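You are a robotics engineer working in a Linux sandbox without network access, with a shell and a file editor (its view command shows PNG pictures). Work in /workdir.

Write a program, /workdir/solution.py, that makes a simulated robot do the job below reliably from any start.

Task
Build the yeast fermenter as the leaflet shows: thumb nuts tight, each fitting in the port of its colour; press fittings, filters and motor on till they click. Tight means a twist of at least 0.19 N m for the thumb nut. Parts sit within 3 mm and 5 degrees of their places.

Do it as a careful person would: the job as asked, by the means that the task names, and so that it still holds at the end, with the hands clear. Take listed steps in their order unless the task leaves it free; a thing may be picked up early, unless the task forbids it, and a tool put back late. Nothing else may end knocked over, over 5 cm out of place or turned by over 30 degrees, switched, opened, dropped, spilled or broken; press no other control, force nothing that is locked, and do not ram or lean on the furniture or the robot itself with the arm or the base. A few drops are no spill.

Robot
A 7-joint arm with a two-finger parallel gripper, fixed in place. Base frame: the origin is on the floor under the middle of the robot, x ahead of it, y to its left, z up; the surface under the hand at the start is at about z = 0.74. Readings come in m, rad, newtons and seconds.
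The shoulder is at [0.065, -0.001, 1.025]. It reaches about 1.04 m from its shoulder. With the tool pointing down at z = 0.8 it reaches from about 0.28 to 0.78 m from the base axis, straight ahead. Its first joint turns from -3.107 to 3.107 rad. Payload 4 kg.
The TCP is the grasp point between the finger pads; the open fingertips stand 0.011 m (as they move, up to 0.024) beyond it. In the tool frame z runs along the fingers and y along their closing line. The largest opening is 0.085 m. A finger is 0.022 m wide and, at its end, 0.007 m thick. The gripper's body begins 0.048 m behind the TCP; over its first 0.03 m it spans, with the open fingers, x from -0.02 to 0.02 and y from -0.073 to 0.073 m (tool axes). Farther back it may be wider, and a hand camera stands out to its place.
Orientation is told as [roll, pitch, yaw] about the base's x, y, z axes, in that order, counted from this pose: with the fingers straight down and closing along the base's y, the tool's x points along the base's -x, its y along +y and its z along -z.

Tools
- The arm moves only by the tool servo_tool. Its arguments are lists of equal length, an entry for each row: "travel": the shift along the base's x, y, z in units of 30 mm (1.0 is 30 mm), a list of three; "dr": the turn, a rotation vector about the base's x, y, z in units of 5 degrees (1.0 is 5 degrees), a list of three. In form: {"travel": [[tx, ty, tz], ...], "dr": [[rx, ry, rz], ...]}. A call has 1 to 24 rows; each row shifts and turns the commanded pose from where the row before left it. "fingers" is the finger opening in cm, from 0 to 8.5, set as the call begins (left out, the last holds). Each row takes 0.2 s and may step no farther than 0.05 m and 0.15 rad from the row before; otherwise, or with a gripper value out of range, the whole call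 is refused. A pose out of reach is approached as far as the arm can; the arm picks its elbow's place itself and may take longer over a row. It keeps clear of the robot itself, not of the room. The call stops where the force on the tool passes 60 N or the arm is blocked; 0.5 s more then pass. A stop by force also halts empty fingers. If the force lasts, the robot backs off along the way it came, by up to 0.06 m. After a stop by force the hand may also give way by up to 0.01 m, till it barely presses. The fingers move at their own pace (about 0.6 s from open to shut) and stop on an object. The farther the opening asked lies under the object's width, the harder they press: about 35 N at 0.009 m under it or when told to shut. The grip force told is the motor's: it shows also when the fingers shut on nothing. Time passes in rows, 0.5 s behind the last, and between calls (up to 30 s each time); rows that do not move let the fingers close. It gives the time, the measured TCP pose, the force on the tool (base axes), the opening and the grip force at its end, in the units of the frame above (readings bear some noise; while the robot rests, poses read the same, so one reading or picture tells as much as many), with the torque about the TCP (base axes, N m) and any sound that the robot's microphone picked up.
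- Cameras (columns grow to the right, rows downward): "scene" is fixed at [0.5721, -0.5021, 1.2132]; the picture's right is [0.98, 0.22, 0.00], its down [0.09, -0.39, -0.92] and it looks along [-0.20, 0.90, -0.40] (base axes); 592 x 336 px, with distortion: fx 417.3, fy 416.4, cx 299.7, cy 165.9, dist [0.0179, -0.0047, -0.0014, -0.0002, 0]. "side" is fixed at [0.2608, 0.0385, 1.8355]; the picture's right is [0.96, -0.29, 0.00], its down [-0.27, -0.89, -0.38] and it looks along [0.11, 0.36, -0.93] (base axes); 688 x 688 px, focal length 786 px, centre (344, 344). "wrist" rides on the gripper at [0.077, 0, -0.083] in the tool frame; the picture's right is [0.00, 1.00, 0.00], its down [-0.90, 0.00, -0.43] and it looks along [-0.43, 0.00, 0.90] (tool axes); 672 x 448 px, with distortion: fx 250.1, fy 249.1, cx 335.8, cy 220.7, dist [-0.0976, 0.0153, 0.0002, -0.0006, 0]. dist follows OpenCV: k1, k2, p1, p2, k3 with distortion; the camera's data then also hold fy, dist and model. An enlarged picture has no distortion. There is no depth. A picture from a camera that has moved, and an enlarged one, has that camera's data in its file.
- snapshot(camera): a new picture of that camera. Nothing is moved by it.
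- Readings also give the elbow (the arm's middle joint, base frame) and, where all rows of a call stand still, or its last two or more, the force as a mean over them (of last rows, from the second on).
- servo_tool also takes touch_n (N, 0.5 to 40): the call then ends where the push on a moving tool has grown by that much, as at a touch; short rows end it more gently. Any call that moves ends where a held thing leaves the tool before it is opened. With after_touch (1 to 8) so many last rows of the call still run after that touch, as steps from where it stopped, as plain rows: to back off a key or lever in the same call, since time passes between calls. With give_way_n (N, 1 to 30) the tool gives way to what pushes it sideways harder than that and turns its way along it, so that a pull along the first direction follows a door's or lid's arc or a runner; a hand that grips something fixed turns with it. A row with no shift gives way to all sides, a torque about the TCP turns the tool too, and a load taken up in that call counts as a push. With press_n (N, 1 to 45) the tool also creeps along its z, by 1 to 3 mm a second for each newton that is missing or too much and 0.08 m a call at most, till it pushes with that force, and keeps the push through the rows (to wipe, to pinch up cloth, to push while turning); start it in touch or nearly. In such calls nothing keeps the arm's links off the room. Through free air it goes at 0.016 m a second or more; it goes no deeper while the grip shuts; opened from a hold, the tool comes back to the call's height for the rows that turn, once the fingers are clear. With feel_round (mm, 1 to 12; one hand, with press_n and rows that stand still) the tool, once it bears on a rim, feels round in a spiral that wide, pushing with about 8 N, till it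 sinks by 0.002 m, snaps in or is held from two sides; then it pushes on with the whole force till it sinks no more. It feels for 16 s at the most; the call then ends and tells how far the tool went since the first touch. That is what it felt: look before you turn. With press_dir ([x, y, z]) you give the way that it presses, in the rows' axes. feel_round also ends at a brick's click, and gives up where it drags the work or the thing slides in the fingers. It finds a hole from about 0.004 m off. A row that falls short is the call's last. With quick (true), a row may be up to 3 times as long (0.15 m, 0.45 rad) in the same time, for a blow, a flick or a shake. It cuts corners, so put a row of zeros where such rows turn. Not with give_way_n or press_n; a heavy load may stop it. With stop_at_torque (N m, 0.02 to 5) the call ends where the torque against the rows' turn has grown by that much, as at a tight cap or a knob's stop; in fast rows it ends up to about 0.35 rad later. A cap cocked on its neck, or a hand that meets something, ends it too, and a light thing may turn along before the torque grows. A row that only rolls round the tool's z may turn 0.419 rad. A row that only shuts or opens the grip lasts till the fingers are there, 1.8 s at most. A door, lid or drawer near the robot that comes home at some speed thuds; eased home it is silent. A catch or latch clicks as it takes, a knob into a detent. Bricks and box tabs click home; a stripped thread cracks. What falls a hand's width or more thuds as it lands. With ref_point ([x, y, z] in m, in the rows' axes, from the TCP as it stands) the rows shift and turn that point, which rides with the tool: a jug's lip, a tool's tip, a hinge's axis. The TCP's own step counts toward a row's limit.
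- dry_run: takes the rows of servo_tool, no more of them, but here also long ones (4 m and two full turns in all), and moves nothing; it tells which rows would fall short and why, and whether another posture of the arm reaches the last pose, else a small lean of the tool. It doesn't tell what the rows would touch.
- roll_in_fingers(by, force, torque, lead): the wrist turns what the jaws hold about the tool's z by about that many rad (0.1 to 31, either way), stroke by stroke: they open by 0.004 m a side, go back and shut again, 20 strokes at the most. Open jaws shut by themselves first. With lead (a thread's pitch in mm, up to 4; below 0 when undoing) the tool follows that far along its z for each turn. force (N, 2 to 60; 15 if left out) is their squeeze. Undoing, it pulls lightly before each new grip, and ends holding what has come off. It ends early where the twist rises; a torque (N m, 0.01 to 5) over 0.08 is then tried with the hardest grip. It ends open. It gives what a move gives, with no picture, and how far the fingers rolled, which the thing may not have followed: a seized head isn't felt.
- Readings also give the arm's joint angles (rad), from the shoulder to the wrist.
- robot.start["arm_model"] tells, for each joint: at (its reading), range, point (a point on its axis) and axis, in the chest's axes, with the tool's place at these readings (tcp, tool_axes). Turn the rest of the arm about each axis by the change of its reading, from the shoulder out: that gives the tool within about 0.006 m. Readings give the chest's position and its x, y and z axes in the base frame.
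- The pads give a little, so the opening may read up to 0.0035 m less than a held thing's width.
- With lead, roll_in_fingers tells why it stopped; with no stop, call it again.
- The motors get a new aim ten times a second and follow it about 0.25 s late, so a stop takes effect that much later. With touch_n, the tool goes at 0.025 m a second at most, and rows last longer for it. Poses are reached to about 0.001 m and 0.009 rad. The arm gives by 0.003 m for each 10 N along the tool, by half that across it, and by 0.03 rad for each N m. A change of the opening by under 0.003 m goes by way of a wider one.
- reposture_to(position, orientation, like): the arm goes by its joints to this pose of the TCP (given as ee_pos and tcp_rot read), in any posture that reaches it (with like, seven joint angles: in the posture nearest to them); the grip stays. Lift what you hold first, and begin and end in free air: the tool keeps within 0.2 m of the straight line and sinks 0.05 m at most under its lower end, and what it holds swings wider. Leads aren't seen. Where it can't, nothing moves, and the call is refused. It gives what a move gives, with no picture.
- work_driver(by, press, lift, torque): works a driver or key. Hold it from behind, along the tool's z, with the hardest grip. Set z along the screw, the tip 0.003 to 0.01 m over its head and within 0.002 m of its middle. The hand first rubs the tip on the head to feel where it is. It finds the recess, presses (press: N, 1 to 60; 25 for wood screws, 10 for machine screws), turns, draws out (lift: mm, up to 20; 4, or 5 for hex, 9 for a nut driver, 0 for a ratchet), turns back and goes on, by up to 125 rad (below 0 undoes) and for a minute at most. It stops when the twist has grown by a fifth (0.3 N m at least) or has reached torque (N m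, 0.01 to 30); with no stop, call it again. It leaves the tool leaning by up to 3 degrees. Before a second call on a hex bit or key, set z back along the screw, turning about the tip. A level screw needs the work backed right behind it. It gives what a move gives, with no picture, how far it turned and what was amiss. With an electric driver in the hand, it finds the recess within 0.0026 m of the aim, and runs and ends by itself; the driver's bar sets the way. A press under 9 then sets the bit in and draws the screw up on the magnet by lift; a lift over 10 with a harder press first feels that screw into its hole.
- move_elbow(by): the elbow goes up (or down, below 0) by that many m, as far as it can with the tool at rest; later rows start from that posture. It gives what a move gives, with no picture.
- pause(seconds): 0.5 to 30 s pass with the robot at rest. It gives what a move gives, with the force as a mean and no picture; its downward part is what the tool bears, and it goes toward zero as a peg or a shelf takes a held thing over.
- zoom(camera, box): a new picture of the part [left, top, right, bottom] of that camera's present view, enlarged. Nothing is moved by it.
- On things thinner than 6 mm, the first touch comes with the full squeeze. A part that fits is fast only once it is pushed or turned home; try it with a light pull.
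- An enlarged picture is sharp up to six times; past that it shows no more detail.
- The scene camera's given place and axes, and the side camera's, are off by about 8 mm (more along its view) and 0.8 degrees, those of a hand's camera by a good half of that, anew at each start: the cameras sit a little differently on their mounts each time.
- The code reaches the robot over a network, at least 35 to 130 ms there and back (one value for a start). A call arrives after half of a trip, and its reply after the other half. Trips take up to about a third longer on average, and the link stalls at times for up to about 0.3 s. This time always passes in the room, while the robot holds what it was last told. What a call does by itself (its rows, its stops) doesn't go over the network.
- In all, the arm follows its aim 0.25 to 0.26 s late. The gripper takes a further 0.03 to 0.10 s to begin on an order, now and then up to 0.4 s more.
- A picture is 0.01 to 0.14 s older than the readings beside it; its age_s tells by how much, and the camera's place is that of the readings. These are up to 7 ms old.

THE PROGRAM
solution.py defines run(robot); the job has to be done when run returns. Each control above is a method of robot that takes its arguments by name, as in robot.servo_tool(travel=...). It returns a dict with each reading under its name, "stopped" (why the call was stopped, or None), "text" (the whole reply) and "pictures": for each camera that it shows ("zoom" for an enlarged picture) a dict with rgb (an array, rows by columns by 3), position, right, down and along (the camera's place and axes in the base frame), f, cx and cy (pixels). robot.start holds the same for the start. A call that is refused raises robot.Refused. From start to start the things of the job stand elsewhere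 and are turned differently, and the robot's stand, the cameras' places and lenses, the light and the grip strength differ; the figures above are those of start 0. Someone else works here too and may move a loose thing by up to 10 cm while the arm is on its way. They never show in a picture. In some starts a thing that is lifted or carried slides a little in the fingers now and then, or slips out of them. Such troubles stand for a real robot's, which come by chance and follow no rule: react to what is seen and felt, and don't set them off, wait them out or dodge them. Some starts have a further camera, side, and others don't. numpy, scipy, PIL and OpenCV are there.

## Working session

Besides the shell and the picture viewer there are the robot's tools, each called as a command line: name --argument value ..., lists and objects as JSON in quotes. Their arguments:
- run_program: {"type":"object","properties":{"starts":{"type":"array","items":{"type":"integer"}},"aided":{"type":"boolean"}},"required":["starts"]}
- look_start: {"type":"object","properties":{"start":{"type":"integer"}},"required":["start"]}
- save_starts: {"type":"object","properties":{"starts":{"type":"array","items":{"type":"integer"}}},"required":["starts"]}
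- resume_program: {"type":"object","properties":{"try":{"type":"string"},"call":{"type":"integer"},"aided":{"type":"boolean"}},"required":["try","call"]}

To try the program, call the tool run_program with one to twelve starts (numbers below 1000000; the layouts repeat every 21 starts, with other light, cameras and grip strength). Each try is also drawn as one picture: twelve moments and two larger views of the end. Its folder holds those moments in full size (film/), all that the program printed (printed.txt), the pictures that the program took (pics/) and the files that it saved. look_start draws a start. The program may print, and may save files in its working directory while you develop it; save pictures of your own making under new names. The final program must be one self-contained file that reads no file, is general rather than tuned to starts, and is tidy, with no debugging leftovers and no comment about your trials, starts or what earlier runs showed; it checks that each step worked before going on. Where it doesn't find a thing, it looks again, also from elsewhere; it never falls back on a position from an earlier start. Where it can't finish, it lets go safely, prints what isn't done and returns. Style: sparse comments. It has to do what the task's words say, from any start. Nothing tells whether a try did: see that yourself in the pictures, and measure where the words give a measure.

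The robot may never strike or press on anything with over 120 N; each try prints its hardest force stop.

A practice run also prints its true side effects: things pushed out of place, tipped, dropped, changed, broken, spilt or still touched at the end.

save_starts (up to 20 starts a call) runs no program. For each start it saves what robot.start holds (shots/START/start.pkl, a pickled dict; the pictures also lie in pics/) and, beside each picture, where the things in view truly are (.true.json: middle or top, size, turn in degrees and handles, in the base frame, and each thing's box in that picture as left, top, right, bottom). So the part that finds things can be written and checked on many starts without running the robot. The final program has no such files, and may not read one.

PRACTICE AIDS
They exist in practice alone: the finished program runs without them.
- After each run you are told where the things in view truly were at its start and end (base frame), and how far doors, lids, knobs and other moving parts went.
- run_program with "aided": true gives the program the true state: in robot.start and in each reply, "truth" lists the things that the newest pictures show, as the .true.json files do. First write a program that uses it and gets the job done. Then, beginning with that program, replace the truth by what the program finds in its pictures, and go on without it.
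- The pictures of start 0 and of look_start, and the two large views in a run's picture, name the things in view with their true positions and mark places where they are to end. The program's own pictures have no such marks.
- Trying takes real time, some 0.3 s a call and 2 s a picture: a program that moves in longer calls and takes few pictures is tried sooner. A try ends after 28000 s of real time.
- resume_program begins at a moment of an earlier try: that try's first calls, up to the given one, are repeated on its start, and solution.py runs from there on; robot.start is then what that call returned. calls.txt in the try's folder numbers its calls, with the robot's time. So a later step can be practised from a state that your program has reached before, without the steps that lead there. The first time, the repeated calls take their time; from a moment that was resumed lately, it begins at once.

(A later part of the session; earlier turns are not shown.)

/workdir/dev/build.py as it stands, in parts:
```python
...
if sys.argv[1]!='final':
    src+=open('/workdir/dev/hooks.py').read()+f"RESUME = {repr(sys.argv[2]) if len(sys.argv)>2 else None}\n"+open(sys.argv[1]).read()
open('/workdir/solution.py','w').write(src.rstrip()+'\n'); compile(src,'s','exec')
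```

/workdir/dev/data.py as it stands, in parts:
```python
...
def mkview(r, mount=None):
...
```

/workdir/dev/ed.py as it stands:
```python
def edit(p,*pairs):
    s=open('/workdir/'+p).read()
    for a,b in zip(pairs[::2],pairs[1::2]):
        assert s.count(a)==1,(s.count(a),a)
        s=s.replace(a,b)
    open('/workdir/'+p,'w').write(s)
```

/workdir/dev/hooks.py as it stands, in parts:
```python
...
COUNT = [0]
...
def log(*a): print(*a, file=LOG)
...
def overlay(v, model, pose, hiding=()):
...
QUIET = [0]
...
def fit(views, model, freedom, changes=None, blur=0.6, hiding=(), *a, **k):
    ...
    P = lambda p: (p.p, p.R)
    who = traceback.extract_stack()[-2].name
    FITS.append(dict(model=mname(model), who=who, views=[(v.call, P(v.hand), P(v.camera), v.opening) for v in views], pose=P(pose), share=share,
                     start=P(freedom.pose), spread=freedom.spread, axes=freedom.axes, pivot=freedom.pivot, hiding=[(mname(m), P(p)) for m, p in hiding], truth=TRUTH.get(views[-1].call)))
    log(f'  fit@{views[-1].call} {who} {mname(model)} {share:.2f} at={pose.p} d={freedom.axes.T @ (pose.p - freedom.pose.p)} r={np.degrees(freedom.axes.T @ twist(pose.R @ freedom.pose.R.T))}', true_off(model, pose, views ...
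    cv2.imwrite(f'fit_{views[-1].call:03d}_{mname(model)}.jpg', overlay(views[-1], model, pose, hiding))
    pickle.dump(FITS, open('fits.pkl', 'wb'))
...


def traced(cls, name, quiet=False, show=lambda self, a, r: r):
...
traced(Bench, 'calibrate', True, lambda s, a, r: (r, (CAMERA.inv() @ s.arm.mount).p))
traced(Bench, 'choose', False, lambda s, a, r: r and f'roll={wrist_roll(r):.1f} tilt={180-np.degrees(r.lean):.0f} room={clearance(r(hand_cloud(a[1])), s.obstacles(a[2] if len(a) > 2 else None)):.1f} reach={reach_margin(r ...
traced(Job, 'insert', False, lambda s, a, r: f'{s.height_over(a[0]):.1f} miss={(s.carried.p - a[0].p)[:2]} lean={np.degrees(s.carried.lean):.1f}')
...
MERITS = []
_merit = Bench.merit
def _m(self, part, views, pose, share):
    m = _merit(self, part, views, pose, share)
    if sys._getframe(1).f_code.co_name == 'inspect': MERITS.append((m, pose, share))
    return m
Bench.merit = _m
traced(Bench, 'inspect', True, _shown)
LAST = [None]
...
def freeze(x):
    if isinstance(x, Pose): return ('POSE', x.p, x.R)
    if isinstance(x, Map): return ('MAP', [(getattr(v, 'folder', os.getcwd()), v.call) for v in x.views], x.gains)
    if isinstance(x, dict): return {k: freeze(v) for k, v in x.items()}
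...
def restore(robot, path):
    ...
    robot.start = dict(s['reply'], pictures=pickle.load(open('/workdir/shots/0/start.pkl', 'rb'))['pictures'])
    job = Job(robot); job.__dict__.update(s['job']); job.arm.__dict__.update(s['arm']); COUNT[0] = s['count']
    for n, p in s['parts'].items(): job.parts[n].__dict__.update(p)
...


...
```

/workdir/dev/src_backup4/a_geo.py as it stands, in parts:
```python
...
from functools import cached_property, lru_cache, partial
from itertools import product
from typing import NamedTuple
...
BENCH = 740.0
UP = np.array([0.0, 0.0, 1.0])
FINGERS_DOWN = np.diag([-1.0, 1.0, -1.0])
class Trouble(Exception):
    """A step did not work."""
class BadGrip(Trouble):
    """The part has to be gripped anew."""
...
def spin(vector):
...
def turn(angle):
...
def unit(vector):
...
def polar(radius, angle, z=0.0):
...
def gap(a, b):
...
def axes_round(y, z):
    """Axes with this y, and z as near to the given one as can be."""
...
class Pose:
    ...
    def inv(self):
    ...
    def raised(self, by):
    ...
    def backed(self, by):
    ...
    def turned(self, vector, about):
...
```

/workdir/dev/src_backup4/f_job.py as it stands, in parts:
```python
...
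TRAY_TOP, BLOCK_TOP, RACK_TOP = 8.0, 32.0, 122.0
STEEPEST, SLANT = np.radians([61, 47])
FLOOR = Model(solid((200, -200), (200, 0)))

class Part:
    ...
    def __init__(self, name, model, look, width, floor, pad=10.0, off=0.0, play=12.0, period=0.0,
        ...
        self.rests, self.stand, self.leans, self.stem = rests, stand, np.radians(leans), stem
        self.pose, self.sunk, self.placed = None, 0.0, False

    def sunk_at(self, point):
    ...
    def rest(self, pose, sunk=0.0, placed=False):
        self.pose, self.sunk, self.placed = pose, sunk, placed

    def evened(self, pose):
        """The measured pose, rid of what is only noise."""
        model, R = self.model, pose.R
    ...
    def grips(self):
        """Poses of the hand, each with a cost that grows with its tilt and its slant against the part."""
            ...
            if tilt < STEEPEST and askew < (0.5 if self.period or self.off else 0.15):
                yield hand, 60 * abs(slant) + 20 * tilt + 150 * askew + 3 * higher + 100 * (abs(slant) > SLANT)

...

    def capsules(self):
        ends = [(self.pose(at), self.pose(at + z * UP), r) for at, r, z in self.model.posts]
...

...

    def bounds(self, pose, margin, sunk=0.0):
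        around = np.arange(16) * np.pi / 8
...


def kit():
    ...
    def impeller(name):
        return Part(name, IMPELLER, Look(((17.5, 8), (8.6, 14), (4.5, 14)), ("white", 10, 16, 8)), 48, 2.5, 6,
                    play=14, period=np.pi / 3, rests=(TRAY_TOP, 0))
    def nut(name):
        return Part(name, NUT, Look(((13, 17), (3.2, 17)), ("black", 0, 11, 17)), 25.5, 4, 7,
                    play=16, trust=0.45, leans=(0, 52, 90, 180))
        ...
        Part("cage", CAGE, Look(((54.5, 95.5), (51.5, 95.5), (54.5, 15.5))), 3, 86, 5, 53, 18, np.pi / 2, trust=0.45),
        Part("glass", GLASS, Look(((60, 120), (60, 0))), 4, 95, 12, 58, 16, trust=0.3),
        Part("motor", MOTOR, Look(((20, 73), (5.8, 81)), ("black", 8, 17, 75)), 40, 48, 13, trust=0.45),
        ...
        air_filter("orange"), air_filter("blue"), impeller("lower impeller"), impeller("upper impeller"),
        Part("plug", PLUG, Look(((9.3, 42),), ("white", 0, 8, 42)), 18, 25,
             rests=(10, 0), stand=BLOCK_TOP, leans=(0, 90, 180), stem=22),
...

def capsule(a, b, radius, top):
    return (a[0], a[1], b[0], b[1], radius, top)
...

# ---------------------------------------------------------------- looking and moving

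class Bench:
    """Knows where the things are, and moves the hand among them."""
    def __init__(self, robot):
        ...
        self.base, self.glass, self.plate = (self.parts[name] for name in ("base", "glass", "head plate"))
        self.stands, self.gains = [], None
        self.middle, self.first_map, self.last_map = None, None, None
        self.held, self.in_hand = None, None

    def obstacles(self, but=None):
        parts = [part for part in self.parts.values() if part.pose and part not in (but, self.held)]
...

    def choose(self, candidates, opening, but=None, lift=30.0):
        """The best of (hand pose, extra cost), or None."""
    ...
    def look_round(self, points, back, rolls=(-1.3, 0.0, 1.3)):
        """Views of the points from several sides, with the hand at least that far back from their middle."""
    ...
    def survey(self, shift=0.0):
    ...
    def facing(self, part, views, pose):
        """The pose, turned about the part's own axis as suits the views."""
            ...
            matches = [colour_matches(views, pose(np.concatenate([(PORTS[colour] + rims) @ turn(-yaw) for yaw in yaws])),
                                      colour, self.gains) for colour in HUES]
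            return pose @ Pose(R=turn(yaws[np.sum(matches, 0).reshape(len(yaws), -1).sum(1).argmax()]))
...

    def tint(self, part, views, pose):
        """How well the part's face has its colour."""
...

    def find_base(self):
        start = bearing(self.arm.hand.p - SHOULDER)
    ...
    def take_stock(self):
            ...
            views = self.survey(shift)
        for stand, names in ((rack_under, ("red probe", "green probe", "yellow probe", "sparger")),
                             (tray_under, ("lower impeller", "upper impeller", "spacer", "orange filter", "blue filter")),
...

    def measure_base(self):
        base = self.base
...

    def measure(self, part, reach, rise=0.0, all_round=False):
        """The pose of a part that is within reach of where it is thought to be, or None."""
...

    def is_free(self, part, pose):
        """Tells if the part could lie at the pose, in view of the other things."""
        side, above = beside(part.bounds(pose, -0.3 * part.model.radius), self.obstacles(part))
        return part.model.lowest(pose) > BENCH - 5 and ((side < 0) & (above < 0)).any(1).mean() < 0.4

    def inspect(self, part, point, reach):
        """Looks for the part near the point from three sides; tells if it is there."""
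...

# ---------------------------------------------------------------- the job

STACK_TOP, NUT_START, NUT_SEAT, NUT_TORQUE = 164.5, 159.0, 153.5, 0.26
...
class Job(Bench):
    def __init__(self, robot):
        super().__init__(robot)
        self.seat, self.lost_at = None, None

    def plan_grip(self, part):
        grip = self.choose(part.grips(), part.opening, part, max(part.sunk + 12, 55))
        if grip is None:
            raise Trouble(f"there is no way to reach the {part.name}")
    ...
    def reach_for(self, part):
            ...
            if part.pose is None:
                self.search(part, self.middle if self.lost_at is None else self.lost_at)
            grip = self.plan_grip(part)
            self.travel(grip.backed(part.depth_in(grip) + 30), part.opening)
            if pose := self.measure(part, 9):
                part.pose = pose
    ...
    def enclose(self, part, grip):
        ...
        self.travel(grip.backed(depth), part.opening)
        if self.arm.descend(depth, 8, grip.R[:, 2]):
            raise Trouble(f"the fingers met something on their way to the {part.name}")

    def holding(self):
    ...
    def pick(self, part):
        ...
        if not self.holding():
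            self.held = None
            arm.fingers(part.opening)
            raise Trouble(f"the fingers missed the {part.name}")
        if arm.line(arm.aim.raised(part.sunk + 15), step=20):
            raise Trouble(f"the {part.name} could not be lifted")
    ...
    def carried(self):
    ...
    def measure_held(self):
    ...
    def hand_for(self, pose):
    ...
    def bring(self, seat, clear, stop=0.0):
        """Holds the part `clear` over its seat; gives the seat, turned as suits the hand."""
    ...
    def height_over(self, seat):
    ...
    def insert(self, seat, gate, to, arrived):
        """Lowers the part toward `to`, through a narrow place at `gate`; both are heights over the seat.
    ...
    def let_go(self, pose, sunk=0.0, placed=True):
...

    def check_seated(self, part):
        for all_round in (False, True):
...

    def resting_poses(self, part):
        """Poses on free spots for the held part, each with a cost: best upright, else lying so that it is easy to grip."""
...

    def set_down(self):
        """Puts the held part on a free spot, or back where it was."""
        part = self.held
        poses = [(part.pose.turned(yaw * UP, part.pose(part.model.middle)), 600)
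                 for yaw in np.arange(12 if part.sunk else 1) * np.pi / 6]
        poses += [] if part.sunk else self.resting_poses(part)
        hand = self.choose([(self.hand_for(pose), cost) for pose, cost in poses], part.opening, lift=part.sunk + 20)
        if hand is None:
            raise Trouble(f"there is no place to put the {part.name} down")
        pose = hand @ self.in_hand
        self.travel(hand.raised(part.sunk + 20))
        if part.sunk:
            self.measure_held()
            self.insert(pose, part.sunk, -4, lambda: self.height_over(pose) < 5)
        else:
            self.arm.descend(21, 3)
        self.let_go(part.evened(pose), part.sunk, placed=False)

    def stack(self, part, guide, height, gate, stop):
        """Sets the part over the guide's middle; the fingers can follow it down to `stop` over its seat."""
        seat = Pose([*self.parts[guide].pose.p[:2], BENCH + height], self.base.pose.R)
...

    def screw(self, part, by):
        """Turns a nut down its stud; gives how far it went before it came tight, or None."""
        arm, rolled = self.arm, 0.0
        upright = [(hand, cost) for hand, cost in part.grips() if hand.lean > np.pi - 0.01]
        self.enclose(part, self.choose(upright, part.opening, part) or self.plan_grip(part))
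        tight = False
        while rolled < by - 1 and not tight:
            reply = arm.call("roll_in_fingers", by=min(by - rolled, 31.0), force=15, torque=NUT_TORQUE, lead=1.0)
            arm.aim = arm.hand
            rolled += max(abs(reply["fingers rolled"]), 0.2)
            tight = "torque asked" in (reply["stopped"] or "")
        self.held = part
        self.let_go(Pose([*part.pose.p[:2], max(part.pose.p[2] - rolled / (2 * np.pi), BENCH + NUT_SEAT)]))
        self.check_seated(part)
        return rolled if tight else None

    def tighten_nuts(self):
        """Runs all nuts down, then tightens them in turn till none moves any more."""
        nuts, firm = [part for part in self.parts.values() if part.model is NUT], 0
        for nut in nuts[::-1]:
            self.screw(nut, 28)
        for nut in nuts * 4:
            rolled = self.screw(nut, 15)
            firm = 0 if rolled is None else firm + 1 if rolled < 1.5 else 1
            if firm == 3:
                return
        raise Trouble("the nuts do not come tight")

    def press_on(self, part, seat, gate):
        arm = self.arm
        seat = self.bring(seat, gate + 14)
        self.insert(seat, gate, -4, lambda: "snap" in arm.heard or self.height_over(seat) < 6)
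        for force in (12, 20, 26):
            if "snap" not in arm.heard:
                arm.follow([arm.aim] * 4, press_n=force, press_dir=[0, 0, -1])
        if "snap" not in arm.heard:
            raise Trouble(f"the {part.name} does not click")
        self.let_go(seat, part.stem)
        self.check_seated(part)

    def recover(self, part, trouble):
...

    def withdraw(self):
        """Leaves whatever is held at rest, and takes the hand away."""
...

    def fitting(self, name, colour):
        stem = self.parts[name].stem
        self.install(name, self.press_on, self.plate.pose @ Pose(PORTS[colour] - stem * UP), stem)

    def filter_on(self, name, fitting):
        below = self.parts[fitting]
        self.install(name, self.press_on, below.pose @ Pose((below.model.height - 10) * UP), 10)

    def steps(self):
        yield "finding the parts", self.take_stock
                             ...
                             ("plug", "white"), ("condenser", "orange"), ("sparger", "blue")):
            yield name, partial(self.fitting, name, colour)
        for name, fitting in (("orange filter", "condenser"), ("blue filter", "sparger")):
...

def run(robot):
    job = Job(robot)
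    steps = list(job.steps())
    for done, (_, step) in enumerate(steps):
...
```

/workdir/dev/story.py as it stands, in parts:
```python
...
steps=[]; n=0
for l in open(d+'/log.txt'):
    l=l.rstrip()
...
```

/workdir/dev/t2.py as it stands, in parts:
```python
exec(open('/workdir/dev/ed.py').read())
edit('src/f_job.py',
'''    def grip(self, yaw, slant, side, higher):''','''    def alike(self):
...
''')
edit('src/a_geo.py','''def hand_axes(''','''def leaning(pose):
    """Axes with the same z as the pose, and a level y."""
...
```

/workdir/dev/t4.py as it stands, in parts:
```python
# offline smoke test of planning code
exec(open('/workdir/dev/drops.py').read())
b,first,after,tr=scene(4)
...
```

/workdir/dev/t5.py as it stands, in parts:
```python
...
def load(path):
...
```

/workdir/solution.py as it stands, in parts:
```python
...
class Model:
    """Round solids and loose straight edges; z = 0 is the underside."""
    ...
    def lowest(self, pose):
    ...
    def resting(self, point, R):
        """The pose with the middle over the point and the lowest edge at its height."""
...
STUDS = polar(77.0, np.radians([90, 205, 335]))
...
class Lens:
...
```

```bash
cd /workdir; cat > /tmp/e.py <<'E'
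import sys,re; sys.path.insert(0,'/workdir/dev')
from ed import edit
s=open('/workdir/src/f_job.py').read()
def cut(a,b):
    i=s.index(a); return s[i:s.index(b,i)]
edit('src/a_geo.py','from itertools import product','from itertools import islice, product')
edit('src/f_job.py',
'''FLOOR = Model(''','''ODD_LEANS = np.radians([15, 35, 55, 72, 110])
FLOOR = Model(''',
'''        self.pose, self.sunk, self.placed = None, 0.0, False
''','''        self.pose, self.sunk, self.placed, self.home = None, 0.0, False, None
''',
'''        self.pose, self.sunk, self.placed = pose, sunk, placed
''','''        self.pose, self.sunk, self.placed = pose, sunk, placed
        if sunk and not placed:
            self.home = pose
''',
cut('    def capsules(self):','    def bounds('),
'''    def prisms(self):
        """The part as obstacles. A ring in its place is made lower, since the fingers set the next one round its rim."""
        ends = [(self.pose(at), self.pose(at + z * UP), r) for at, r, z in self.model.posts]
        lower = 25 if self.placed and self.off else 0
        return [prism(a, b, max(a[2], b[2]) + r * np.sin(self.pose.lean) - lower, r) for a, b, r in ends]

''',
'''("white", 10, 16, 8)''','''("steel", 10, 16, 8)''',
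'''("black", 0, 11, 17)''','''("black", 5, 12.5, 17)''',
'''4, 95, 12, 58, 16, trust=0.3),''','''4, 95, 12, 58, 16, trust=0.3, leans=(0,)),''',
cut('def capsule(a','# ---------------------------------------------------------------- looking and'),
'''def stand_under(parts, holes, *boxes):
    """Obstacles of the sizes (length, width, height), laid along the parts that are still in the stand's holes."""
    found = {hole: part.pose.p for hole, part in zip(holes, parts) if part.pose and part.sunk}
    if len(found) < 2:
        return []
    along, middle = np.polyfit(list(found), list(found.values()), 1)
    return [prism(middle - length / 2 * along, middle + length / 2 * along, BENCH + height, half_width=width / 2)
            for length, width, height in boxes]


def tray_under(parts):
    pegs = [part.pose.p for part in parts if part.pose and part.pose.p[2] > BENCH + 4]
    if len(pegs) < 2:
        return []
    a, b = max(product(pegs, pegs), key=lambda ends: gap(*ends))
    tray = prism(a - 30 * unit(b - a), b + 30 * unit(b - a), BENCH + TRAY_TOP - 1, half_width=34)
    return [tray] + [prism(peg, peg, BENCH + 22, 3.5) for peg in pegs]


''',
'''        self.stands, self.gains = [], None
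''','''        self.stands, self.unseen, self.gains = Obstacles(), [], None
''',
cut('    def obstacles(self','    def choose('),
'''    def others(self, but):
        return [part for part in self.parts.values() if part.pose and part not in (but, self.held)]

    def obstacles(self, but=None):
        return self.stands + self.unseen + [piece for part in self.others(but) for piece in part.prisms()]

    def travel(self, goal, opening=None):
        arm, body, obstacles = self.arm, hand_cloud(round(max(self.arm.opening, opening or 0))), self.obstacles()
        if self.held:
            body = np.concatenate([body, self.held.bounds(self.in_hand, 0)])
        else:
            # The empty hand passes loose things at a height that also clears them if they have been moved.
            loose = [part for part in self.others(self.base) if not part.placed]
            obstacles += [prism(part.pose.p, part.pose.p, BENCH + part.model.height, part.model.radius + 100) for part in loose]
        arm.travel(goal, body, obstacles, bool(self.held), opening)
        if not arm.is_at(goal, 10) and Posture(goal).margin > 0:
            arm.unwind()
            arm.travel(goal, body, obstacles, bool(self.held), opening)

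''',
'''                                      colour, self.gains) for colour in HUES]''','''                                      colour, self.gains)[0] for colour in HUES]''',
cut('    def tint(self','    def find_base('),
'''    def tint(self, part, views, pose, hiding):
        """How well the part's face has its colour."""
        if not part.look.face:
            return 1.0
        colour, inner, outer, z = part.look.face
        points = pose(polar(0.25 * inner + 0.75 * outer, np.arange(16) * np.pi / 8, z - 3 * np.sin(pose.lean)))
        matches, shown = colour_matches(views, points, colour, self.gains, hiding)
        return matches[shown].mean() if shown.any() else 0.5

    def neighbours(self, part, pose):
        near = [other for other in self.others(part) if gap(other.pose.p, pose.p) < other.model.radius + part.model.size + 90]
        return [(other.model, other.pose) for other in near] + [(self.stands, Pose())]

    def match(self, part, views, freedom, changes=None, blur=0.6, tries=3, sunk=0.0):
        """Fits the part to the views; gives a merit, which is above 1 where it is surely there, and its pose."""
        ground = [(FLOOR, freedom.pose.raised(sunk - 0.5))] if sunk else []
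        hiding = ground + self.neighbours(part, freedom.pose)
        pose, share = fit(views, part.model, freedom, changes, blur, hiding, tries)
        if not share:
            return 0.0, pose
        outlines = [(view, pose(view.outline(part.model, pose, ground)[0])) for view in views]
        bare = max((view.shows(points, hiding).mean() for view, points in outlines if len(points)), default=0)
        return share * min(2.2 * bare, 1) * (0.4 + 0.6 * self.tint(part, views, pose, hiding)) / part.trust, pose

    def examine(self, part, views, point, slack):
        """The merit and pose of the part, standing about at the point."""
        sunk = part.sunk_at(point)
        views = best_views(views, part.bounds(Pose(point), 0, sunk), 1 if slack > 5 else 3)
        if not views:
            return 0.0, None
        spread = [slack, slack, slack if slack > 5 else 0.3, 0, 0, 0.1 if part.period else 0]
        changes = grid((slack, slack / 4), (slack, slack / 4), None, None, None, (0.06, 0.03) if part.period else None)
        merit, pose = self.match(part, views, Freedom(self.facing(part, views, Pose(point)), spread), changes, slack / 5, 1, sunk)
        return merit, Pose([*pose.p[:2], point[2]], pose.R)

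    def identify(self, part, view, point, reach, leans):
        """The likeliest (merit, pose) of a part that has come to rest near the point with one of these leans."""
        model, found = part.model, []
        step = np.clip(max(model.size / 30, reach / 18), 1.5, 4)
        for lean in leans:
            lying, trials = np.sin(lean) > 0.1, []
            changes = grid((reach, step), (reach, step), None, None, None, (0.13, 1.5 * step / model.size) if lying else None)
            for yaw in np.arange(24 if lying else 1) * np.pi / 12:
                pose = model.resting(point, turn(yaw) @ spin([0, lean, 0]))
                freedom = Freedom(pose, np.zeros(6), pivot=pose(model.middle))
                scores = freedom.scores([view], model, changes, step / 2)
                trials.append((scores.max(), freedom.at(changes[scores.argmax()])))
            for _, pose in sorted(trials, key=lambda trial: -trial[0])[:3]:
                freedom = Freedom(self.facing(part, [view], pose), [3, 3, 4, 0.05, 0.05, 0.1], pivot=pose(model.middle))
                found.append(self.match(part, [view], freedom, grid((3, 1), (3, 1), (6, 6), None, None, (0.06, 0.02)), 0.8, 1))
        return sorted(found, key=lambda entry: -entry[0])[:4]

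    def sightings(self, part, chart, slack=3.0):
        """Poses at which the map shows the part standing, the likeliest first."""
        taken = [(other.pose.p, other.model.radius * (0.8 if other is self.plate else 1) + 0.5 * part.model.radius)
                 for other in self.others(part)]
        doubtful = []
        for point in (point for z in part.rests for point in chart.candidates(part.look, BENCH + z, taken, slack / 3)):
            merit, pose = self.examine(part, chart.views, point, slack)
            merit -= 0.3 * (gap(point, SHOULDER) > 780)
            if merit > 1.2:
                yield pose
            elif merit > 0.8:
                doubtful.append((merit, pose))
        yield from (pose for _, pose in sorted(doubtful, key=lambda entry: -entry[0]))

    def find(self, part, chart, slack=3.0):
        if pose := next(self.sightings(part, chart, slack), None):
            part.rest(pose, part.sunk_at(pose.p))
        return bool(pose)

''',
cut('        for stand, names in ((rack_under','    def measure_base('),
'''        rack, block, tray = ([self.parts[name] for name in names] for names in (
            ("red probe", "green probe", "yellow probe", "sparger"), ("shaft", "condenser", "plug"),
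            ("lower impeller", "upper impeller", "spacer", "orange filter", "blue filter")))
        self.stands += stand_under(rack, (-75, -25, 25, 75), (222, 33, RACK_TOP), (222, 74, 5))
        self.stands += stand_under(block, (-55, 0, 55), (171, 50, BLOCK_TOP)) + tray_under(tray)
        self.stands += chart.card(self.base.pose)
        self.measure_base()

''',
cut('    def measure(self, part','    def is_free('),
'''    def follow_base(self):
        """Measures the base again, in case it has been pushed, and moves what is built on it along."""
        base = self.base
        views = self.look_round(base.bounds(base.pose, 20), 170)
        changes = grid((18, 1.5), (18, 1.5), None, None, None, (0.24, 0.03))
        merit, pose = self.match(base, views, Freedom(base.pose, [5, 5, 0.3, 0, 0, 0.1]), changes, 1.0)
        if merit > 1 and abs(pose(STUDS) - base.pose(STUDS))[:, :2].max() > 0.8:
            moved = Pose([*pose.p[:2], BENCH], pose.R) @ base.pose.inv()
            for part in [base] + [part for part in self.others(base) if part.placed]:
                part.pose = moved @ part.pose

    def measure(self, part, reach, rise=0.0, all_round=False):
        """The pose of a part that is within reach of where it is thought to be, or None."""
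        bounds = part.bounds(part.pose, max(reach, rise) + 3, part.sunk)
        views = self.look_round(bounds, 110) if all_round else [self.arm.view_of(bounds)]
        spread = [reach, reach, rise, 0, 0, 0.2 if part.period else 0]
        changes = grid((reach, 1), (reach, 1), (rise, 1), None, None, (0.06, 0.03) if part.period else None)
        merit, pose = self.match(part, views, Freedom(part.pose, spread), changes, sunk=part.sunk)
        if views and part.model.lines:
            merit, pose = self.match(part, views, Freedom(self.facing(part, views, pose), spread))
        return pose if merit > 0.9 else None

''',
'''part.bounds(pose, -0.3 * part.model.radius), self.obstacles(part))
        return part.model.lowest(pose) > BENCH - 5 and ((side < 0) & (above < 0)).any(1).mean() < 0.4''',
'''part.bounds(pose, -0.3 * part.model.radius), solid_things)
        return part.model.lowest(pose) > BENCH - 3.5 and ((side < 0) & (above < 0)).any(1).mean() < 0.4''',
'''in view of the other things."""
''','''in view of the other things."""
        solid_things = self.stands + [piece for other in self.others(part) if not other.off for piece in other.prisms()]
''',
cut('    def inspect(self','# ---------------------------------------------------------------- the job'),
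'''    def inspect(self, part, point, reach, leans):
        """Looks for the part near the point from three sides; tells if it is there."""
        model, extent = part.model, reach + part.model.size / 2
        ring = point + polar(extent, np.arange(16) * np.pi / 8)
        views, best, most = self.look_round(np.concatenate([ring, ring + 1.5 * model.radius * UP]), 70 + extent), None, 1.1
        changes = grid(None, (42, 3), None, (0.3, 0.05), None, (0.3, 0.05))
        for view in views:
            for _, pose in self.identify(part, view, point, reach, leans):
                middle = pose(model.middle)
                axes = axes_round(unit(middle - view.camera.p), view.camera.R[:, 0])
                merit, pose = self.match(part, views, Freedom(pose, [3, 10, 3, 0.1, 0.1, 0.1], axes, middle), changes, 1.2, 2)
                if merit > most and self.is_free(part, pose):
                    best, most = pose, merit
        if best:
            part.rest(part.evened(best))
        return bool(best)

    def places(self, part, chart, last, leans, count):
        """Where the part may have come to rest, as (point, reach), the likeliest first."""
        on_vessel = [(self.base.pose.p + height * UP, 70) for height in ((150, 25) if self.glass.placed else (25,))]
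        doubtful, reach = [], 0.3 * part.model.size + 14
        for point in sorted(chart.newcomers(self.first_map, part.model), key=lambda point: gap(point, last))[:count]:
            views = best_views(chart.views, part.bounds(Pose(point), 10), 2)
            found = [entry for view in views for entry in self.identify(part, view, point, reach, leans)]
            found = [(merit, pose) for merit, pose in found if self.is_free(part, pose)]
            merit, pose = max(found, key=lambda entry: entry[0], default=(0, Pose(point)))
            place = np.array([*pose(part.model.middle)[:2], BENCH]), reach
            if merit > 1:
                yield place
            else:
                doubtful.append((merit, place))
        yield from on_vessel
        yield from (place for _, place in sorted(doubtful, key=lambda entry: -entry[0])[:4])
        yield np.array([*last[:2], BENCH]), 70

    def search(self, part, last):
        """Finds a part that was last known to be at a point, however it has come to rest."""
        for shift, leans, count in ((0.0, part.leans, 30), (0.2, np.union1d(part.leans, ODD_LEANS), 8)):
            part.rest(None)
            self.arm.rise(BENCH + 300)
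            chart = self.chart(self.survey(shift))
            for pose in islice(self.sightings(part, chart), 3):
                if sunk := part.sunk_at(pose.p):
                    part.rest(pose, sunk)
                if self.measure(part, 4, all_round=True) if sunk else self.inspect(part, pose.p, 12, part.leans):
                    return
                part.rest(None)
            if any(self.inspect(part, *place, leans) for place in self.places(part, chart, last, leans, count)):
                return
        raise Trouble(f"the {part.name} is nowhere to be seen")


''',
'''        self.seat, self.lost_at = None, None
''','''        self.seat, self.lost_at, self.failed = None, None, []
''',
'''        grip = self.choose(part.grips(), part.opening, part, max(part.sunk + 12, 55))
''','''        grips = [(hand, cost + 60 * sum(np.trace(hand.R.T @ R) > 2.85 for R in self.failed)) for hand, cost in part.grips()]
        grip = self.choose(grips, part.opening, part, max(part.sunk + 12, 55))
''',
'''self.lost_at is None else self.lost_at)
''','''self.lost_at is None else self.lost_at)
            self.unseen = []
''',
'''            if pose := self.measure(part, 9):''','''            if pose := self.measure(part, 9) or self.measure(part, 9, all_round=True):''',
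'''        if self.arm.descend(depth, 8, grip.R[:, 2]):
            raise Trouble(f"the fingers met something on their way to the {part.name}")
''','''        if not self.arm.is_at(grip.backed(depth), 6) or self.arm.descend(depth, 8, grip.R[:, 2]):
            self.failed.append(grip.R)
            raise Trouble(f"the fingers do not get round the {part.name}")
''',
'''            self.held = None
            arm.fingers(part.opening)
''','''            self.held = None
            self.failed.append(arm.aim.R)
            arm.fingers(part.opening)
''',
cut('    def check_seated(','    def resting_poses('),
'''    def check_seated(self, part, allowed=3.0):
        """Gives the height over the bench at which the part is seen."""
        for all_round in (False, True):
            pose = self.measure(part, 2.0 if all_round else 0.2, 8.0, all_round)
            if pose and pose.p[2] - part.pose.p[2] < allowed + (not all_round):
                return pose.p[2] - BENCH
        self.lost_at, part.pose, part.placed = part.pose.p, pose, False
        raise Trouble(f"the {part.name} is not in its place")

''',
cut('    def set_down(','    def stack('),
'''    def set_down(self):
        """Puts the held part back in its stand, else on a free spot, else where it was."""
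        part = self.held
        homes = [(self.hand_for(part.home @ Pose(R=turn(yaw))), 0) for yaw in np.arange(24 if part.home else 0) * np.pi / 12]
        if self.in_hand.lean > np.pi - STEEPEST and (hand := self.choose(homes, part.opening, lift=part.stand)):
            pose, sunk = hand @ self.in_hand, part.sunk_at(part.home.p)
            with suppress(BadGrip):
                self.travel(hand.raised(sunk + 14))
                self.measure_held()
                self.insert(pose, sunk, -4, lambda: self.height_over(pose) < 5)
                return self.let_go(pose, sunk, placed=False)
        poses = [*self.resting_poses(part), *[(part.pose, 600)] * (not part.sunk)]
        hand = self.choose([(self.hand_for(pose), cost) for pose, cost in poses], part.opening, lift=20)
        if hand is None:
            raise Trouble(f"there is no place to put the {part.name} down")
        self.travel(hand.raised(20))
        self.arm.descend(21, 3)
        self.let_go(part.evened(hand @ self.in_hand), placed=False)

''',
cut('    def screw(','    def withdraw('),
'''    def screw(self, part, by):
        """Turns a nut down its stud; gives how far it went before it came tight on the plate, or None."""
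        arm, rolled, tight = self.arm, 0.0, False
        upright = [(hand, cost) for hand, cost in part.grips() if hand.lean > np.pi - 0.01]
        self.enclose(part, self.choose(upright, part.opening, part) or self.plan_grip(part))
        while rolled < by - 1 and not tight:
            reply = arm.call("roll_in_fingers", by=min(by - rolled, 31.0), force=15, torque=NUT_TORQUE, lead=1.0)
            arm.aim = arm.hand
            rolled += max(abs(reply["fingers rolled"]), 0.2)
            tight = "torque asked" in (reply["stopped"] or "")
        self.held = part
        self.let_go(Pose([*part.pose.p[:2], max(part.pose.p[2] - rolled / (2 * np.pi), BENCH + NUT_SEAT)]))
        height = self.check_seated(part, 8.0)
        if BENCH + height > part.pose.p[2] + 2.5:
            part.pose = Pose([*part.pose.p[:2], BENCH + height])
        return rolled if tight and height < NUT_SEAT + 3.5 else None

    def tighten_nuts(self):
        """Runs all nuts down, then tightens them in turn till none moves any more."""
        nuts, firm = list(zip((part for part in self.parts.values() if part.model is NUT), STUDS)), 0
        for nut, stud in nuts[::-1] + nuts * 6:
            try:
                if not nut.placed:
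                    self.install(nut.name, self.start_nut, stud)
                rolled = self.screw(nut, 28 if nut.pose.p[2] > BENCH + NUT_START - 0.5 else 15)
            except Trouble:
                self.arm.line(self.arm.aim.backed(30), step=20)
                self.follow_base()
                rolled = None
            firm = 0 if rolled is None else firm + 1 if rolled < 1.5 else 1
            if firm == 3:
                return
        raise Trouble("the nuts do not come tight")

    def press_on(self, part, below, place, gate):
        arm = self.arm
        seat = self.bring(self.parts[below].pose @ Pose(place), gate + 14)
        self.insert(seat, gate, -4, lambda: "snap" in arm.heard or self.height_over(seat) < 6)
        for force in (12, 20, 26):
            if "snap" not in arm.heard:
                arm.follow([arm.aim] * 4, press_n=force, press_dir=[0, 0, -1])
        if "snap" not in arm.heard:
            raise BadGrip(f"the {part.name} does not click")
        self.let_go(seat, part.stem)
        self.check_seated(part)

    def recover(self, part, trouble):
        """Draws back after a step that failed; tells if the part has dropped into its place."""
        arm = self.arm
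        if self.held and self.holding():
            arm.line(arm.aim.raised(40), step=20)
            if isinstance(trouble, BadGrip):
                self.set_down()
                self.follow_base()
            return False
        if self.held:
            bounds = part.bounds(self.carried, 0)
            self.held, self.lost_at, part.pose = None, self.carried.p, None
            top = bounds[:, 2].max() + min(rise_needed(bounds, self.obstacles(), part.model.size - part.model.height), 0)
            self.unseen = [prism(self.lost_at, self.lost_at, top, part.model.radius + 30)]
        arm.follow([arm.aim] * 4, part.opening)
        arm.line(arm.aim.backed(50), step=20)
        if part.pose is None and self.seat and gap(self.lost_at, self.seat.p) < 20:
            part.rest(self.seat, part.stem, True)
            self.check_seated(part)
            return True
        return False

    def install(self, name, step, *where):
        part = self.parts[name]
        self.seat, self.unseen, self.failed = None, [], []
        for attempts_left in range(7, -1, -1):
            try:
                if self.held is not part:
                    self.pick(part)
                return step(part, *where)
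            except Trouble as trouble:
                if not attempts_left:
                    raise
                with suppress(Trouble):
                    if self.recover(part, trouble) and (step != self.press_on or "snap" in self.arm.heard):
                        return

''',
cut('    def fitting(','    def steps('),'',
cut('            yield name, partial(self.fitting','\n\ndef run('),
'''            stem = self.parts[name].stem
            yield name, partial(self.install, name, self.press_on, "head plate", PORTS[colour] - stem * UP, stem)
        for name, below, height, gate in (("orange filter", "condenser", CONDENSER.height - 10, 10),
                                          ("blue filter", "sparger", SPARGER.height - 10, 10), ("motor", "head plate", 15.2, 14)):
            yield name, partial(self.install, name, self.press_on, below, height * UP, gate)
''')
edit('dev/hooks.py',
'roll={wrist_roll(r):.1f}','roll={Posture(r).roll:.1f}{"!" if Posture(r).awkward else ""}','reach={reach_margin(r):.0f}','reach={Posture(r).margin:.0f}',
'''_merit = Bench.merit
def _m(self, part, views, pose, share):
    m = _merit(self, part, views, pose, share)
    if sys._getframe(1).f_code.co_name == 'inspect': MERITS.append((m, pose, share))
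    return m
Bench.merit = _m
''','''_match = Bench.match
def _m(self, part, views, *a, **k):
    who = WHO[0] = sys._getframe(1).f_code.co_name
    m, pose = _match(self, part, views, *a, **k)
    if who == 'inspect': MERITS.append((m, pose, 0))
    if not QUIET[0]: log(f'   merit {m:.2f}')
    return m, pose
Bench.match = _m
WHO = [None]
traced(Bench, 'follow_base', False, lambda s, a, r: (s.base.pose.p, s.base.pose.yaw))
traced(Arm, 'unwind')
''',
'''    who = traceback.extract_stack()[-2].name
''','''    who = traceback.extract_stack()[-2].name
    if who == 'match': who = WHO[0]
    if not views: return pose, share
''',
'''overlay(views[-1], model, pose, hiding))''','''overlay(views[-1], model, pose, hiding)) if who != '<genexpr>' else 0''',
'''    if isinstance(x, Map): return''','''    if isinstance(x, Obstacles): return list(x)
    if isinstance(x, Map): return''',
'''job.arm.__dict__.update(s['arm']); COUNT''','''job.arm.__dict__.update(s['arm']); job.stands = Obstacles(job.stands); COUNT''')
E
python3 /tmp/e.py && python3 dev/build.py final && python3 -m pyflakes solution.py; grep -n "capsule\|wrist_roll\|reach_margin\|\.hiding(\|sight_lines" solution.py; cat dev/t4.py | head -30
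```

```text
185:        sight_lines = points[:, None] + unit(eye - points)[:, None] * np.geomspace(0.6, 130, 44)[:, None]
186:        seen = ~self.holds(sight_lines).any(1)
# offline smoke test of planning code
exec(open('/workdir/dev/drops.py').read())
b,first,after,tr=scene(4)
b.__class__=Job; b.middle=b.base.pose.p+polar(20,bearing(b.base.pose.p-SHOULDER)); b.first_map=None; b.chart(first)
homes={n:(p.pose,p.sunk) for n,p in b.parts.items()}
for n,p in b.parts.items():
    if n=='base': continue
    t=time.time(); g=b.plan_grip(p); print(n,f'tilt={180-np.degrees(g.lean):.0f} depth={p.depth_in(g):.0f} tipz={g([0,0,fingertips(p.width)])[2]-p.pose.p[2]:.1f}/{p.floor} {time.time()-t:.1f}s',end='; ')
print()
for n,lean in (('shaft',92),('nut 1',180),('nut 1',90),('nut 1',52),('plug',180),('red probe',88),('spacer',90),('orange filter',139),('cage',90),('motor',90)):
    p=b.parts[n]; out=[]
    for az in (0,90,180,270):
        p.rest(p.model.resting(np.array([260.,560,BENCH]) if n=='cage' else np.array([470.,-90,BENCH]),turn(np.radians(az))@spin([0,np.radians(lean),0]))); chain=[]
        for _ in range(4):
            try: g=b.plan_grip(p)
            except Trouble: chain.append('X'); break
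            p.pose=min(p.alike(),key=lambda q:q.R[:,2]@g.R[:,2]); b.held,b.in_hand=p,g.inv()@p.pose; sl=180-np.degrees(b.in_hand.lean); chain.append(f'{sl:.0f}')
            if sl<47: break
            t=time.time(); h=b.choose([(b.hand_for(q),c) for q,c in b.resting_poses(p)],p.opening,lift=20)
            if h is None: chain.append('noplace'); break
            p.rest(p.evened(h@b.in_hand)); chain.append(f'L{np.degrees(p.pose.lean):.0f}({time.time()-t:.0f}s)'); b.held=None
        b.held=None; out.append('>'.join(chain))
    print(n,lean,out); p.rest(*homes[n])
python3.13: No module named pyflakes
```

```bash
cd /workdir; python3 - <<'E'
import sys; sys.path.insert(0,'/workdir/dev')
from ed import edit
edit('src/f_job.py','''            self.check_seated(part)
            return True
''','''            self.check_seated(part)
            self.unseen = []
            return True
''')
E
cat dev/drops.py | head -22; cat > /tmp/t.py <<'E'
exec(open('/workdir/dev/data.py').read())
st=pickle.load(open('shots/0/start.pkl','rb')); M=st['arm_model']; print({k:(v if k!='joints' else v[0]) for k,v in M.items()} if isinstance(M,dict) else M[0])
E
python3 /tmp/t.py | cut -c1-600
```

```text
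exec(open('/workdir/dev/refit.py').read())
def thaw(x):
    if isinstance(x, tuple) and len(x) == 3 and isinstance(x[0], str) and x[0] == 'POSE': return Pose(x[1], x[2])
    if isinstance(x, dict): return {k: thaw(v) for k, v in x.items()}
    return x
def scene(s):
    d=f'/workdir/runs/019_start{s}'; R=records(d)
    cks=sorted(glob.glob(d+'/ck_*.pkl'),key=lambda f:int(f.split('_')[-1][:-4])); ck=thaw(pickle.load(open(cks[0],'rb')))
    m=ck['arm']['mount']; first=[r for r in R if r[0]<=ck['count']][-25:-9]
    T=pickle.load(open(d+'/truths.pkl','rb')); tr={}
    for r in R[-16:]:
        for t in T.get(r[0],[]): tr[tuple(np.round(t['centre'],2))]=t
    b=Bench.__new__(Bench); b.parts=kit(); b.base,b.glass,b.plate=(b.parts[n] for n in ('base','glass','head plate')); b.held=None
    for n,p in ck['parts'].items(): b.parts[n].__dict__.update(p)
    b.stands=ck['job']['stands']; b.gains=ck['job']['gains']
    class A: mount=m
    b.arm=A
    return b,[mkview(r,m) for r in first],[mkview(r,m) for r in R[-16:]],list(tr.values())
def mosaic(ch,z=BENCH+5):
    return np.clip(ch.layer(z,lambda f:f,3).transpose(1,2,0)[::-1,:,::-1]*1.5,0,255).astype(np.uint8)
{'at': [1.3268, 0.35168, -0.07086, 1.51617, 0.02531, 1.27426, 1.74079], 'range': [[-3.05433, 3.05433], [-2.19911, 2.19911], [-3.05433, 3.05433], [0.03491, 2.53073], [-3.05433, 3.05433], [-2.04204, 2.04204], [-3.05433, 3.05433]], 'point': [[0.06, 0.0, -0.1284], [0.0652, -0.0013, 0.0], [0.0889, 0.0675, 0.1975], [0.1001, 0.1389, 0.3952], [0.1276, 0.3365, 0.3345], [0.1446, 0.4364, 0.3036], [0.1444, 0.4365, 0.1361]], 'axis': [[0.0, 0.0, 1.0], [-0.9704, 0.2416, 0.0], [-0.0832, -0.3343, -0.9388], [-0.984, 0.1766, 0.0244], [-0.162, -0.9426, 0.2919], [-0.9856, 0.1694, 0.0002], [0.0001, -0.0004, 1.0]], 
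```

```bash
cd /workdir; cat > dev/t6.py <<'E'
exec(open('/workdir/dev/t5.py').read())
def cks(d): return sorted(glob.glob(d+'/ck_*.pkl'),key=lambda s:int(s.split('_')[-1][:-4]))
def views_at(d,calls,mount):
    V=[]
    with open(d+'/views.pkl','rb') as f:
        while True:
            try: r=pickle.load(f)
            except EOFError: break
            if r[0] in calls: V.append(mkview(r,mount))
            if r[0]>=max(calls): break
    return V
def restand(job,P):
    card=[prism(np.array([*o[:2],0]),np.array([*o[2:4],0]),o[5],10) for o in job.stands if len(o)==6 and o[4]==10]
    if job.stands and len(job.stands[0])==7: job.stands=Obstacles(job.stands); return
    rack,block,tray=([P[n] for n in ns] for ns in (("red probe","green probe","yellow probe","sparger"),("shaft","condenser","plug"),("lower impeller","upper impeller","spacer","orange filter","blue filter")))
    job.stands=Obstacles(stand_under(rack,(-75,-25,25,75),(222,33,RACK_TOP),(222,74,5))+stand_under(block,(-55,0,55),(171,50,BLOCK_TOP))+tray_under(tray)+card)
def job_at(d,call=None):
    C=cks(d); first=load(C[1]); job=first if call is None else load([c for c in C if int(c.split('_')[-1][:-4])<=call][-1])
    restand(job,first.parts); job.unseen=[]; job.failed=[]; job.held=None
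    return job
def plan_all(job):
    out=[]; P=job.parts
    seats={"shaft":(29.5,0),"lower impeller":(63.5,38),"spacer":(77.5,23),"upper impeller":(105.5,0),"glass":(22.3,0),"cage":(30,28),"gasket":(133.3,0),"head plate":(145,0)}
    for name,step in job.steps():
        if name not in P: continue
        p=P[name]; a=step.args
        try: g=job.plan_grip(p)
        except Trouble: out.append(name+' NOGRIP'); continue
        r1=clearance(g(hand_cloud(p.opening)),job.obstacles(p)); job.held,job.in_hand=p,g.inv()@p.pose; stop=0
        if name in seats: seat=job.base.pose@Pose(seats[name][0]*UP); stop=seats[name][1]
        elif 'nut' in name: seat=job.base.pose@Pose(a[2]+NUT_START*UP)
        else: seat=P[a[2]].pose@Pose(a[3])
        yaws=np.arange(0,2*np.pi-0.01,p.period if p.model in (PLATE,CAGE) else np.pi/12)
        h=job.choose([(job.hand_for(seat@Pose(stop*UP,turn(y))),0) for y in yaws],p.opening,lift=40)
        if h is None: out.append(name+' NOSEAT'); job.held=None; p.rest(seat,p.stem,True); continue
        r2=clearance(h(hand_cloud(p.opening)),job.obstacles()); tilt=180-np.degrees(g.lean)
        if min(r1,r2)<3 or tilt>1 or Posture(h).awkward: out.append(f'{name} t{tilt:.0f} {r1:.1f}/{r2:.1f}')
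        p.rest((h@job.in_hand).raised(-stop),p.stem,True); job.held=None
    return out
E
cat > /tmp/t.py <<'E'
exec(open('/workdir/dev/t6.py').read())
st=pickle.load(open('shots/0/start.pkl','rb')); M=st['arm_model']
def fk(q):
    T=Pose()
    for a,a0,p,ax in zip(q,M['at'],M['point'],M['axis']): T=T@Pose().turned(np.array(ax)*(a-a0),np.array(p)*1000)
    return (T@Pose(np.array(M['tcp'])*1000,FINGERS_DOWN)).raised(1025)
for q in ([.5,.5,0,1.5,0,1.1,1],[.5,.5,0,1.5,.8,1.1,-1],[.5,.7,0,1.5,-1.4,.7,2],[-.5,.5,0,2,0.2,-.4,.5]):
    P=Posture(fk(q)); print(q[4:],round(P.roll,2),P.awkward,end='; ')
print()
for d in sorted(glob.glob('runs/022_*')):
    job=job_at(d); t=time.time(); o=plan_all(job); print(d[9:],o,f'{time.time()-t:.0f}s')
E
python3 /tmp/t.py 2>&1 | tail -14
```

```text
[0, 1.1, 1] 1.0 False; [0.8, 1.1, -1] -1.0 False; [-1.4, 0.7, 2] 2.0 False; [0.2, -0.4, 0.5] 0.5 True; 
start0 ['cage t10 30.0/24.7', 'yellow probe t10 6.7/9.9', 'green probe t10 6.7/7.2', 'red probe t10 6.7/6.9', 'sparger t18 6.7/2.8'] 3s
start1 ['upper impeller t5 6.4/13.9', 'nut 1 t5 24.8/14.3', 'nut 2 t5 19.3/11.7', 'nut 3 t10 26.5/12.1', 'sparger t0 6.7/2.1'] 3s
start12 ['nut 1 t5 19.3/14.0', 'nut 2 t5 30.0/11.7', 'nut 3 t10 23.2/12.1', 'sparger t0 6.7/2.1', 'motor t5 30.0/13.3'] 5s
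start2 ['yellow probe t10 6.7/10.4', 'green probe t5 6.7/7.1', 'red probe t5 6.7/7.7', 'sparger t18 6.7/2.8'] 4s
start3 ['plug t10 15.5/7.7', 'sparger t0 6.7/2.1', 'motor t18 30.0/13.2'] 4s
start4 ['nut 2 t5 16.8/11.6', 'yellow probe t10 6.7/10.4', 'green probe t5 6.7/7.1', 'plug t34 3.6/7.0', 'sparger t18 6.7/2.8', 'motor t18 30.0/13.0'] 3s
start6 ['cage t10 30.0/24.7', 'green probe t5 6.7/7.1', 'red probe t10 6.7/6.9', 'plug t26 3.6/6.5', 'sparger t0 6.7/2.1'] 4s
start7 ['nut 2 t5 14.7/11.7', 'yellow probe t5 6.7/9.7', 'sparger t18 6.7/2.8'] 4s
start8 ['nut 1 t10 22.4/16.1', 'nut 2 t5 14.0/11.7', 'sparger t0 6.7/2.1'] 3s
start9 ['nut 1 t5 20.9/14.3', 'nut 2 t5 5.6/11.7', 'nut 3 t5 30.0/11.7', 'sparger t0 6.7/2.1'] 4s
```

```bash
cd /workdir; python3 - <<'E'
import sys; sys.path.insert(0,'/workdir/dev')
from ed import edit
edit('src/f_job.py','("white", 0, 8, 42)), 18, 25,','("white", 0, 8, 42)), 18, 26.5,',
'yield hand, 60 * abs(slant) + 20 * tilt','yield hand, 5 * bool(slant) + 60 * abs(slant) + 20 * tilt')
E
cat > dev/t7.py <<'E'
exec(open('/workdir/dev/t6.py').read())
import re
def reinspect(d,call,name,point,odd=False,reach=None):
    job=job_at(d,call); p=job.parts[name]; p.rest(None)
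    calls=[]; n=0
    for l in open(d+'/log.txt'):
        if m:=re.match(r'  #(\d+)',l): n=int(m.group(1))
        if l.startswith(' look_round') and n>=call-1: k=int(l.split()[1]); break
    allc=[r for r in range(call-14,call+1)]; V=views_at(d,allc,job.arm.mount)[-k:]
    job.look_round=lambda *a,**kw: V
    M=[]; match=job.match
    def mm(*a,**k):
        r=match(*a,**k)
        if sys._getframe(1).f_code.co_name=='inspect': M.append(r)
        return r
    job.match=mm; t=time.time()
    ok=job.inspect(p,np.array([*point,BENCH]),reach or 0.3*p.model.size+14,np.union1d(p.leans,ODD_LEANS) if odd else p.leans)
    m,pose=max(M,key=lambda e:e[0]); pose=p.pose if ok else pose
    T=pickle.load(open(d+'/truths.pkl','rb')).get(call,[]); c=pose(p.model.middle)
    tr=min(T,key=lambda t:np.linalg.norm(np.array(t['centre'])*1000-c),default=None)
    print(d[-10:],call,name,ok,f'{m:.2f} lean={np.degrees(pose.lean):.0f} z={p.model.lowest(pose)-BENCH:.0f} {time.time()-t:.0f}s',tr and (tr['name'][:8],(c-np.array(tr['centre'])*1000).round(),tr['tilt']))
    return np.hstack([overlay(v,p.model,pose,job.neighbours(p,pose)) for v in V])
E
cat > /tmp/t.py <<'E'
exec(open('/workdir/dev/t7.py').read())
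names=dict(nut='nut',impeller='impeller',probe='probe',sparger='sparger',shaft='shaft',spacer='spacer',gasket='gasket',condenser='condenser',cage='cage')
for d in sorted(glob.glob('runs/022_*')):
    T=pickle.load(open(d+'/truths.pkl','rb')); seen=set()
    first={tuple(np.round(t['centre'],2)) for c in T if c<50 for t in T[c]}
    for l in open(d+'/log.txt'):
        m=re.match(r' inspect (.*) @(\d+) \[ *(-?\d+)\. +(-?\d+)\.\] False',l)
        if not m: continue
        name,call,pt=m.group(1),int(m.group(2)),np.array([float(m.group(3)),float(m.group(4))])
        key=next((k for k in names if k in name),None)
        near=[t for t in T.get(call,[]) if key and key in t['name'] and gap(np.array(t['centre'])*1000,pt)<35 and tuple(np.round(t['centre'],2)) not in first and (t['centre'][2]<0.82 or t['tilt']>5)]
        if near and (name,tuple(np.round(near[0]['centre'],2))) not in seen:
            seen.add((name,tuple(np.round(near[0]['centre'],2)))); odd=min(abs(near[0]['tilt']-a) for a in (0,90,180))>12
            try: cv2.imwrite(f'/tmp/re_{d[14:]}_{call}.jpg',reinspect(d,call,name,pt,odd))
            except Exception as e: print(d,call,name,repr(e)[:80])
E
timeout 570 python3 /tmp/t.py 2>&1 | tail -30
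```

```text
022_start0 226 nut 2 True 1.57 lean=178 z=0 11s ('thumb nu', array([0., 0., 1.]), 180)
022_start1 701 nut 3 True 1.46 lean=179 z=0 8s ('thumb nu', array([-0., -0.,  1.]), 180)
022_start2 458 lower impeller True 1.38 lean=35 z=15 38s ('impeller', array([-0.,  0., -1.]), 35)
022_start2 1034 upper impeller True 1.33 lean=32 z=15 37s ('impeller', array([-1.,  0., -1.]), 32)
022_start3 313 nut 2 True 1.57 lean=0 z=0 8s ('thumb nu', array([-0.,  0.,  0.]), 0)
022_start3 453 nut 3 True 1.39 lean=0 z=0 7s ('thumb nu', array([-0.,  0.,  0.]), 0)
022_start7 333 green probe False 1.02 lean=90 z=0 7s ('oxygen p', array([ 1., -2., -4.]), 93)
022_start7 526 sparger True 1.12 lean=89 z=0 9s ('sparger ', array([ 1., -1., -3.]), 92)
022_start8 473 red probe False 0.34 lean=95 z=-19 6s ('acidity ', array([-23., -39., -76.]), 0)
```

```bash
cd /workdir; ls /tmp/re_*; python3 dev/mont.py /tmp/m.jpg 1 0.6 /tmp/re_7_333.jpg /tmp/re_7_526.jpg
```

```text
/tmp/re_0_226.jpg
/tmp/re_1_701.jpg
/tmp/re_2_1034.jpg
/tmp/re_2_458.jpg
/tmp/re_3_313.jpg
/tmp/re_3_453.jpg
/tmp/re_7_333.jpg
/tmp/re_7_526.jpg
/tmp/re_8_473.jpg
```

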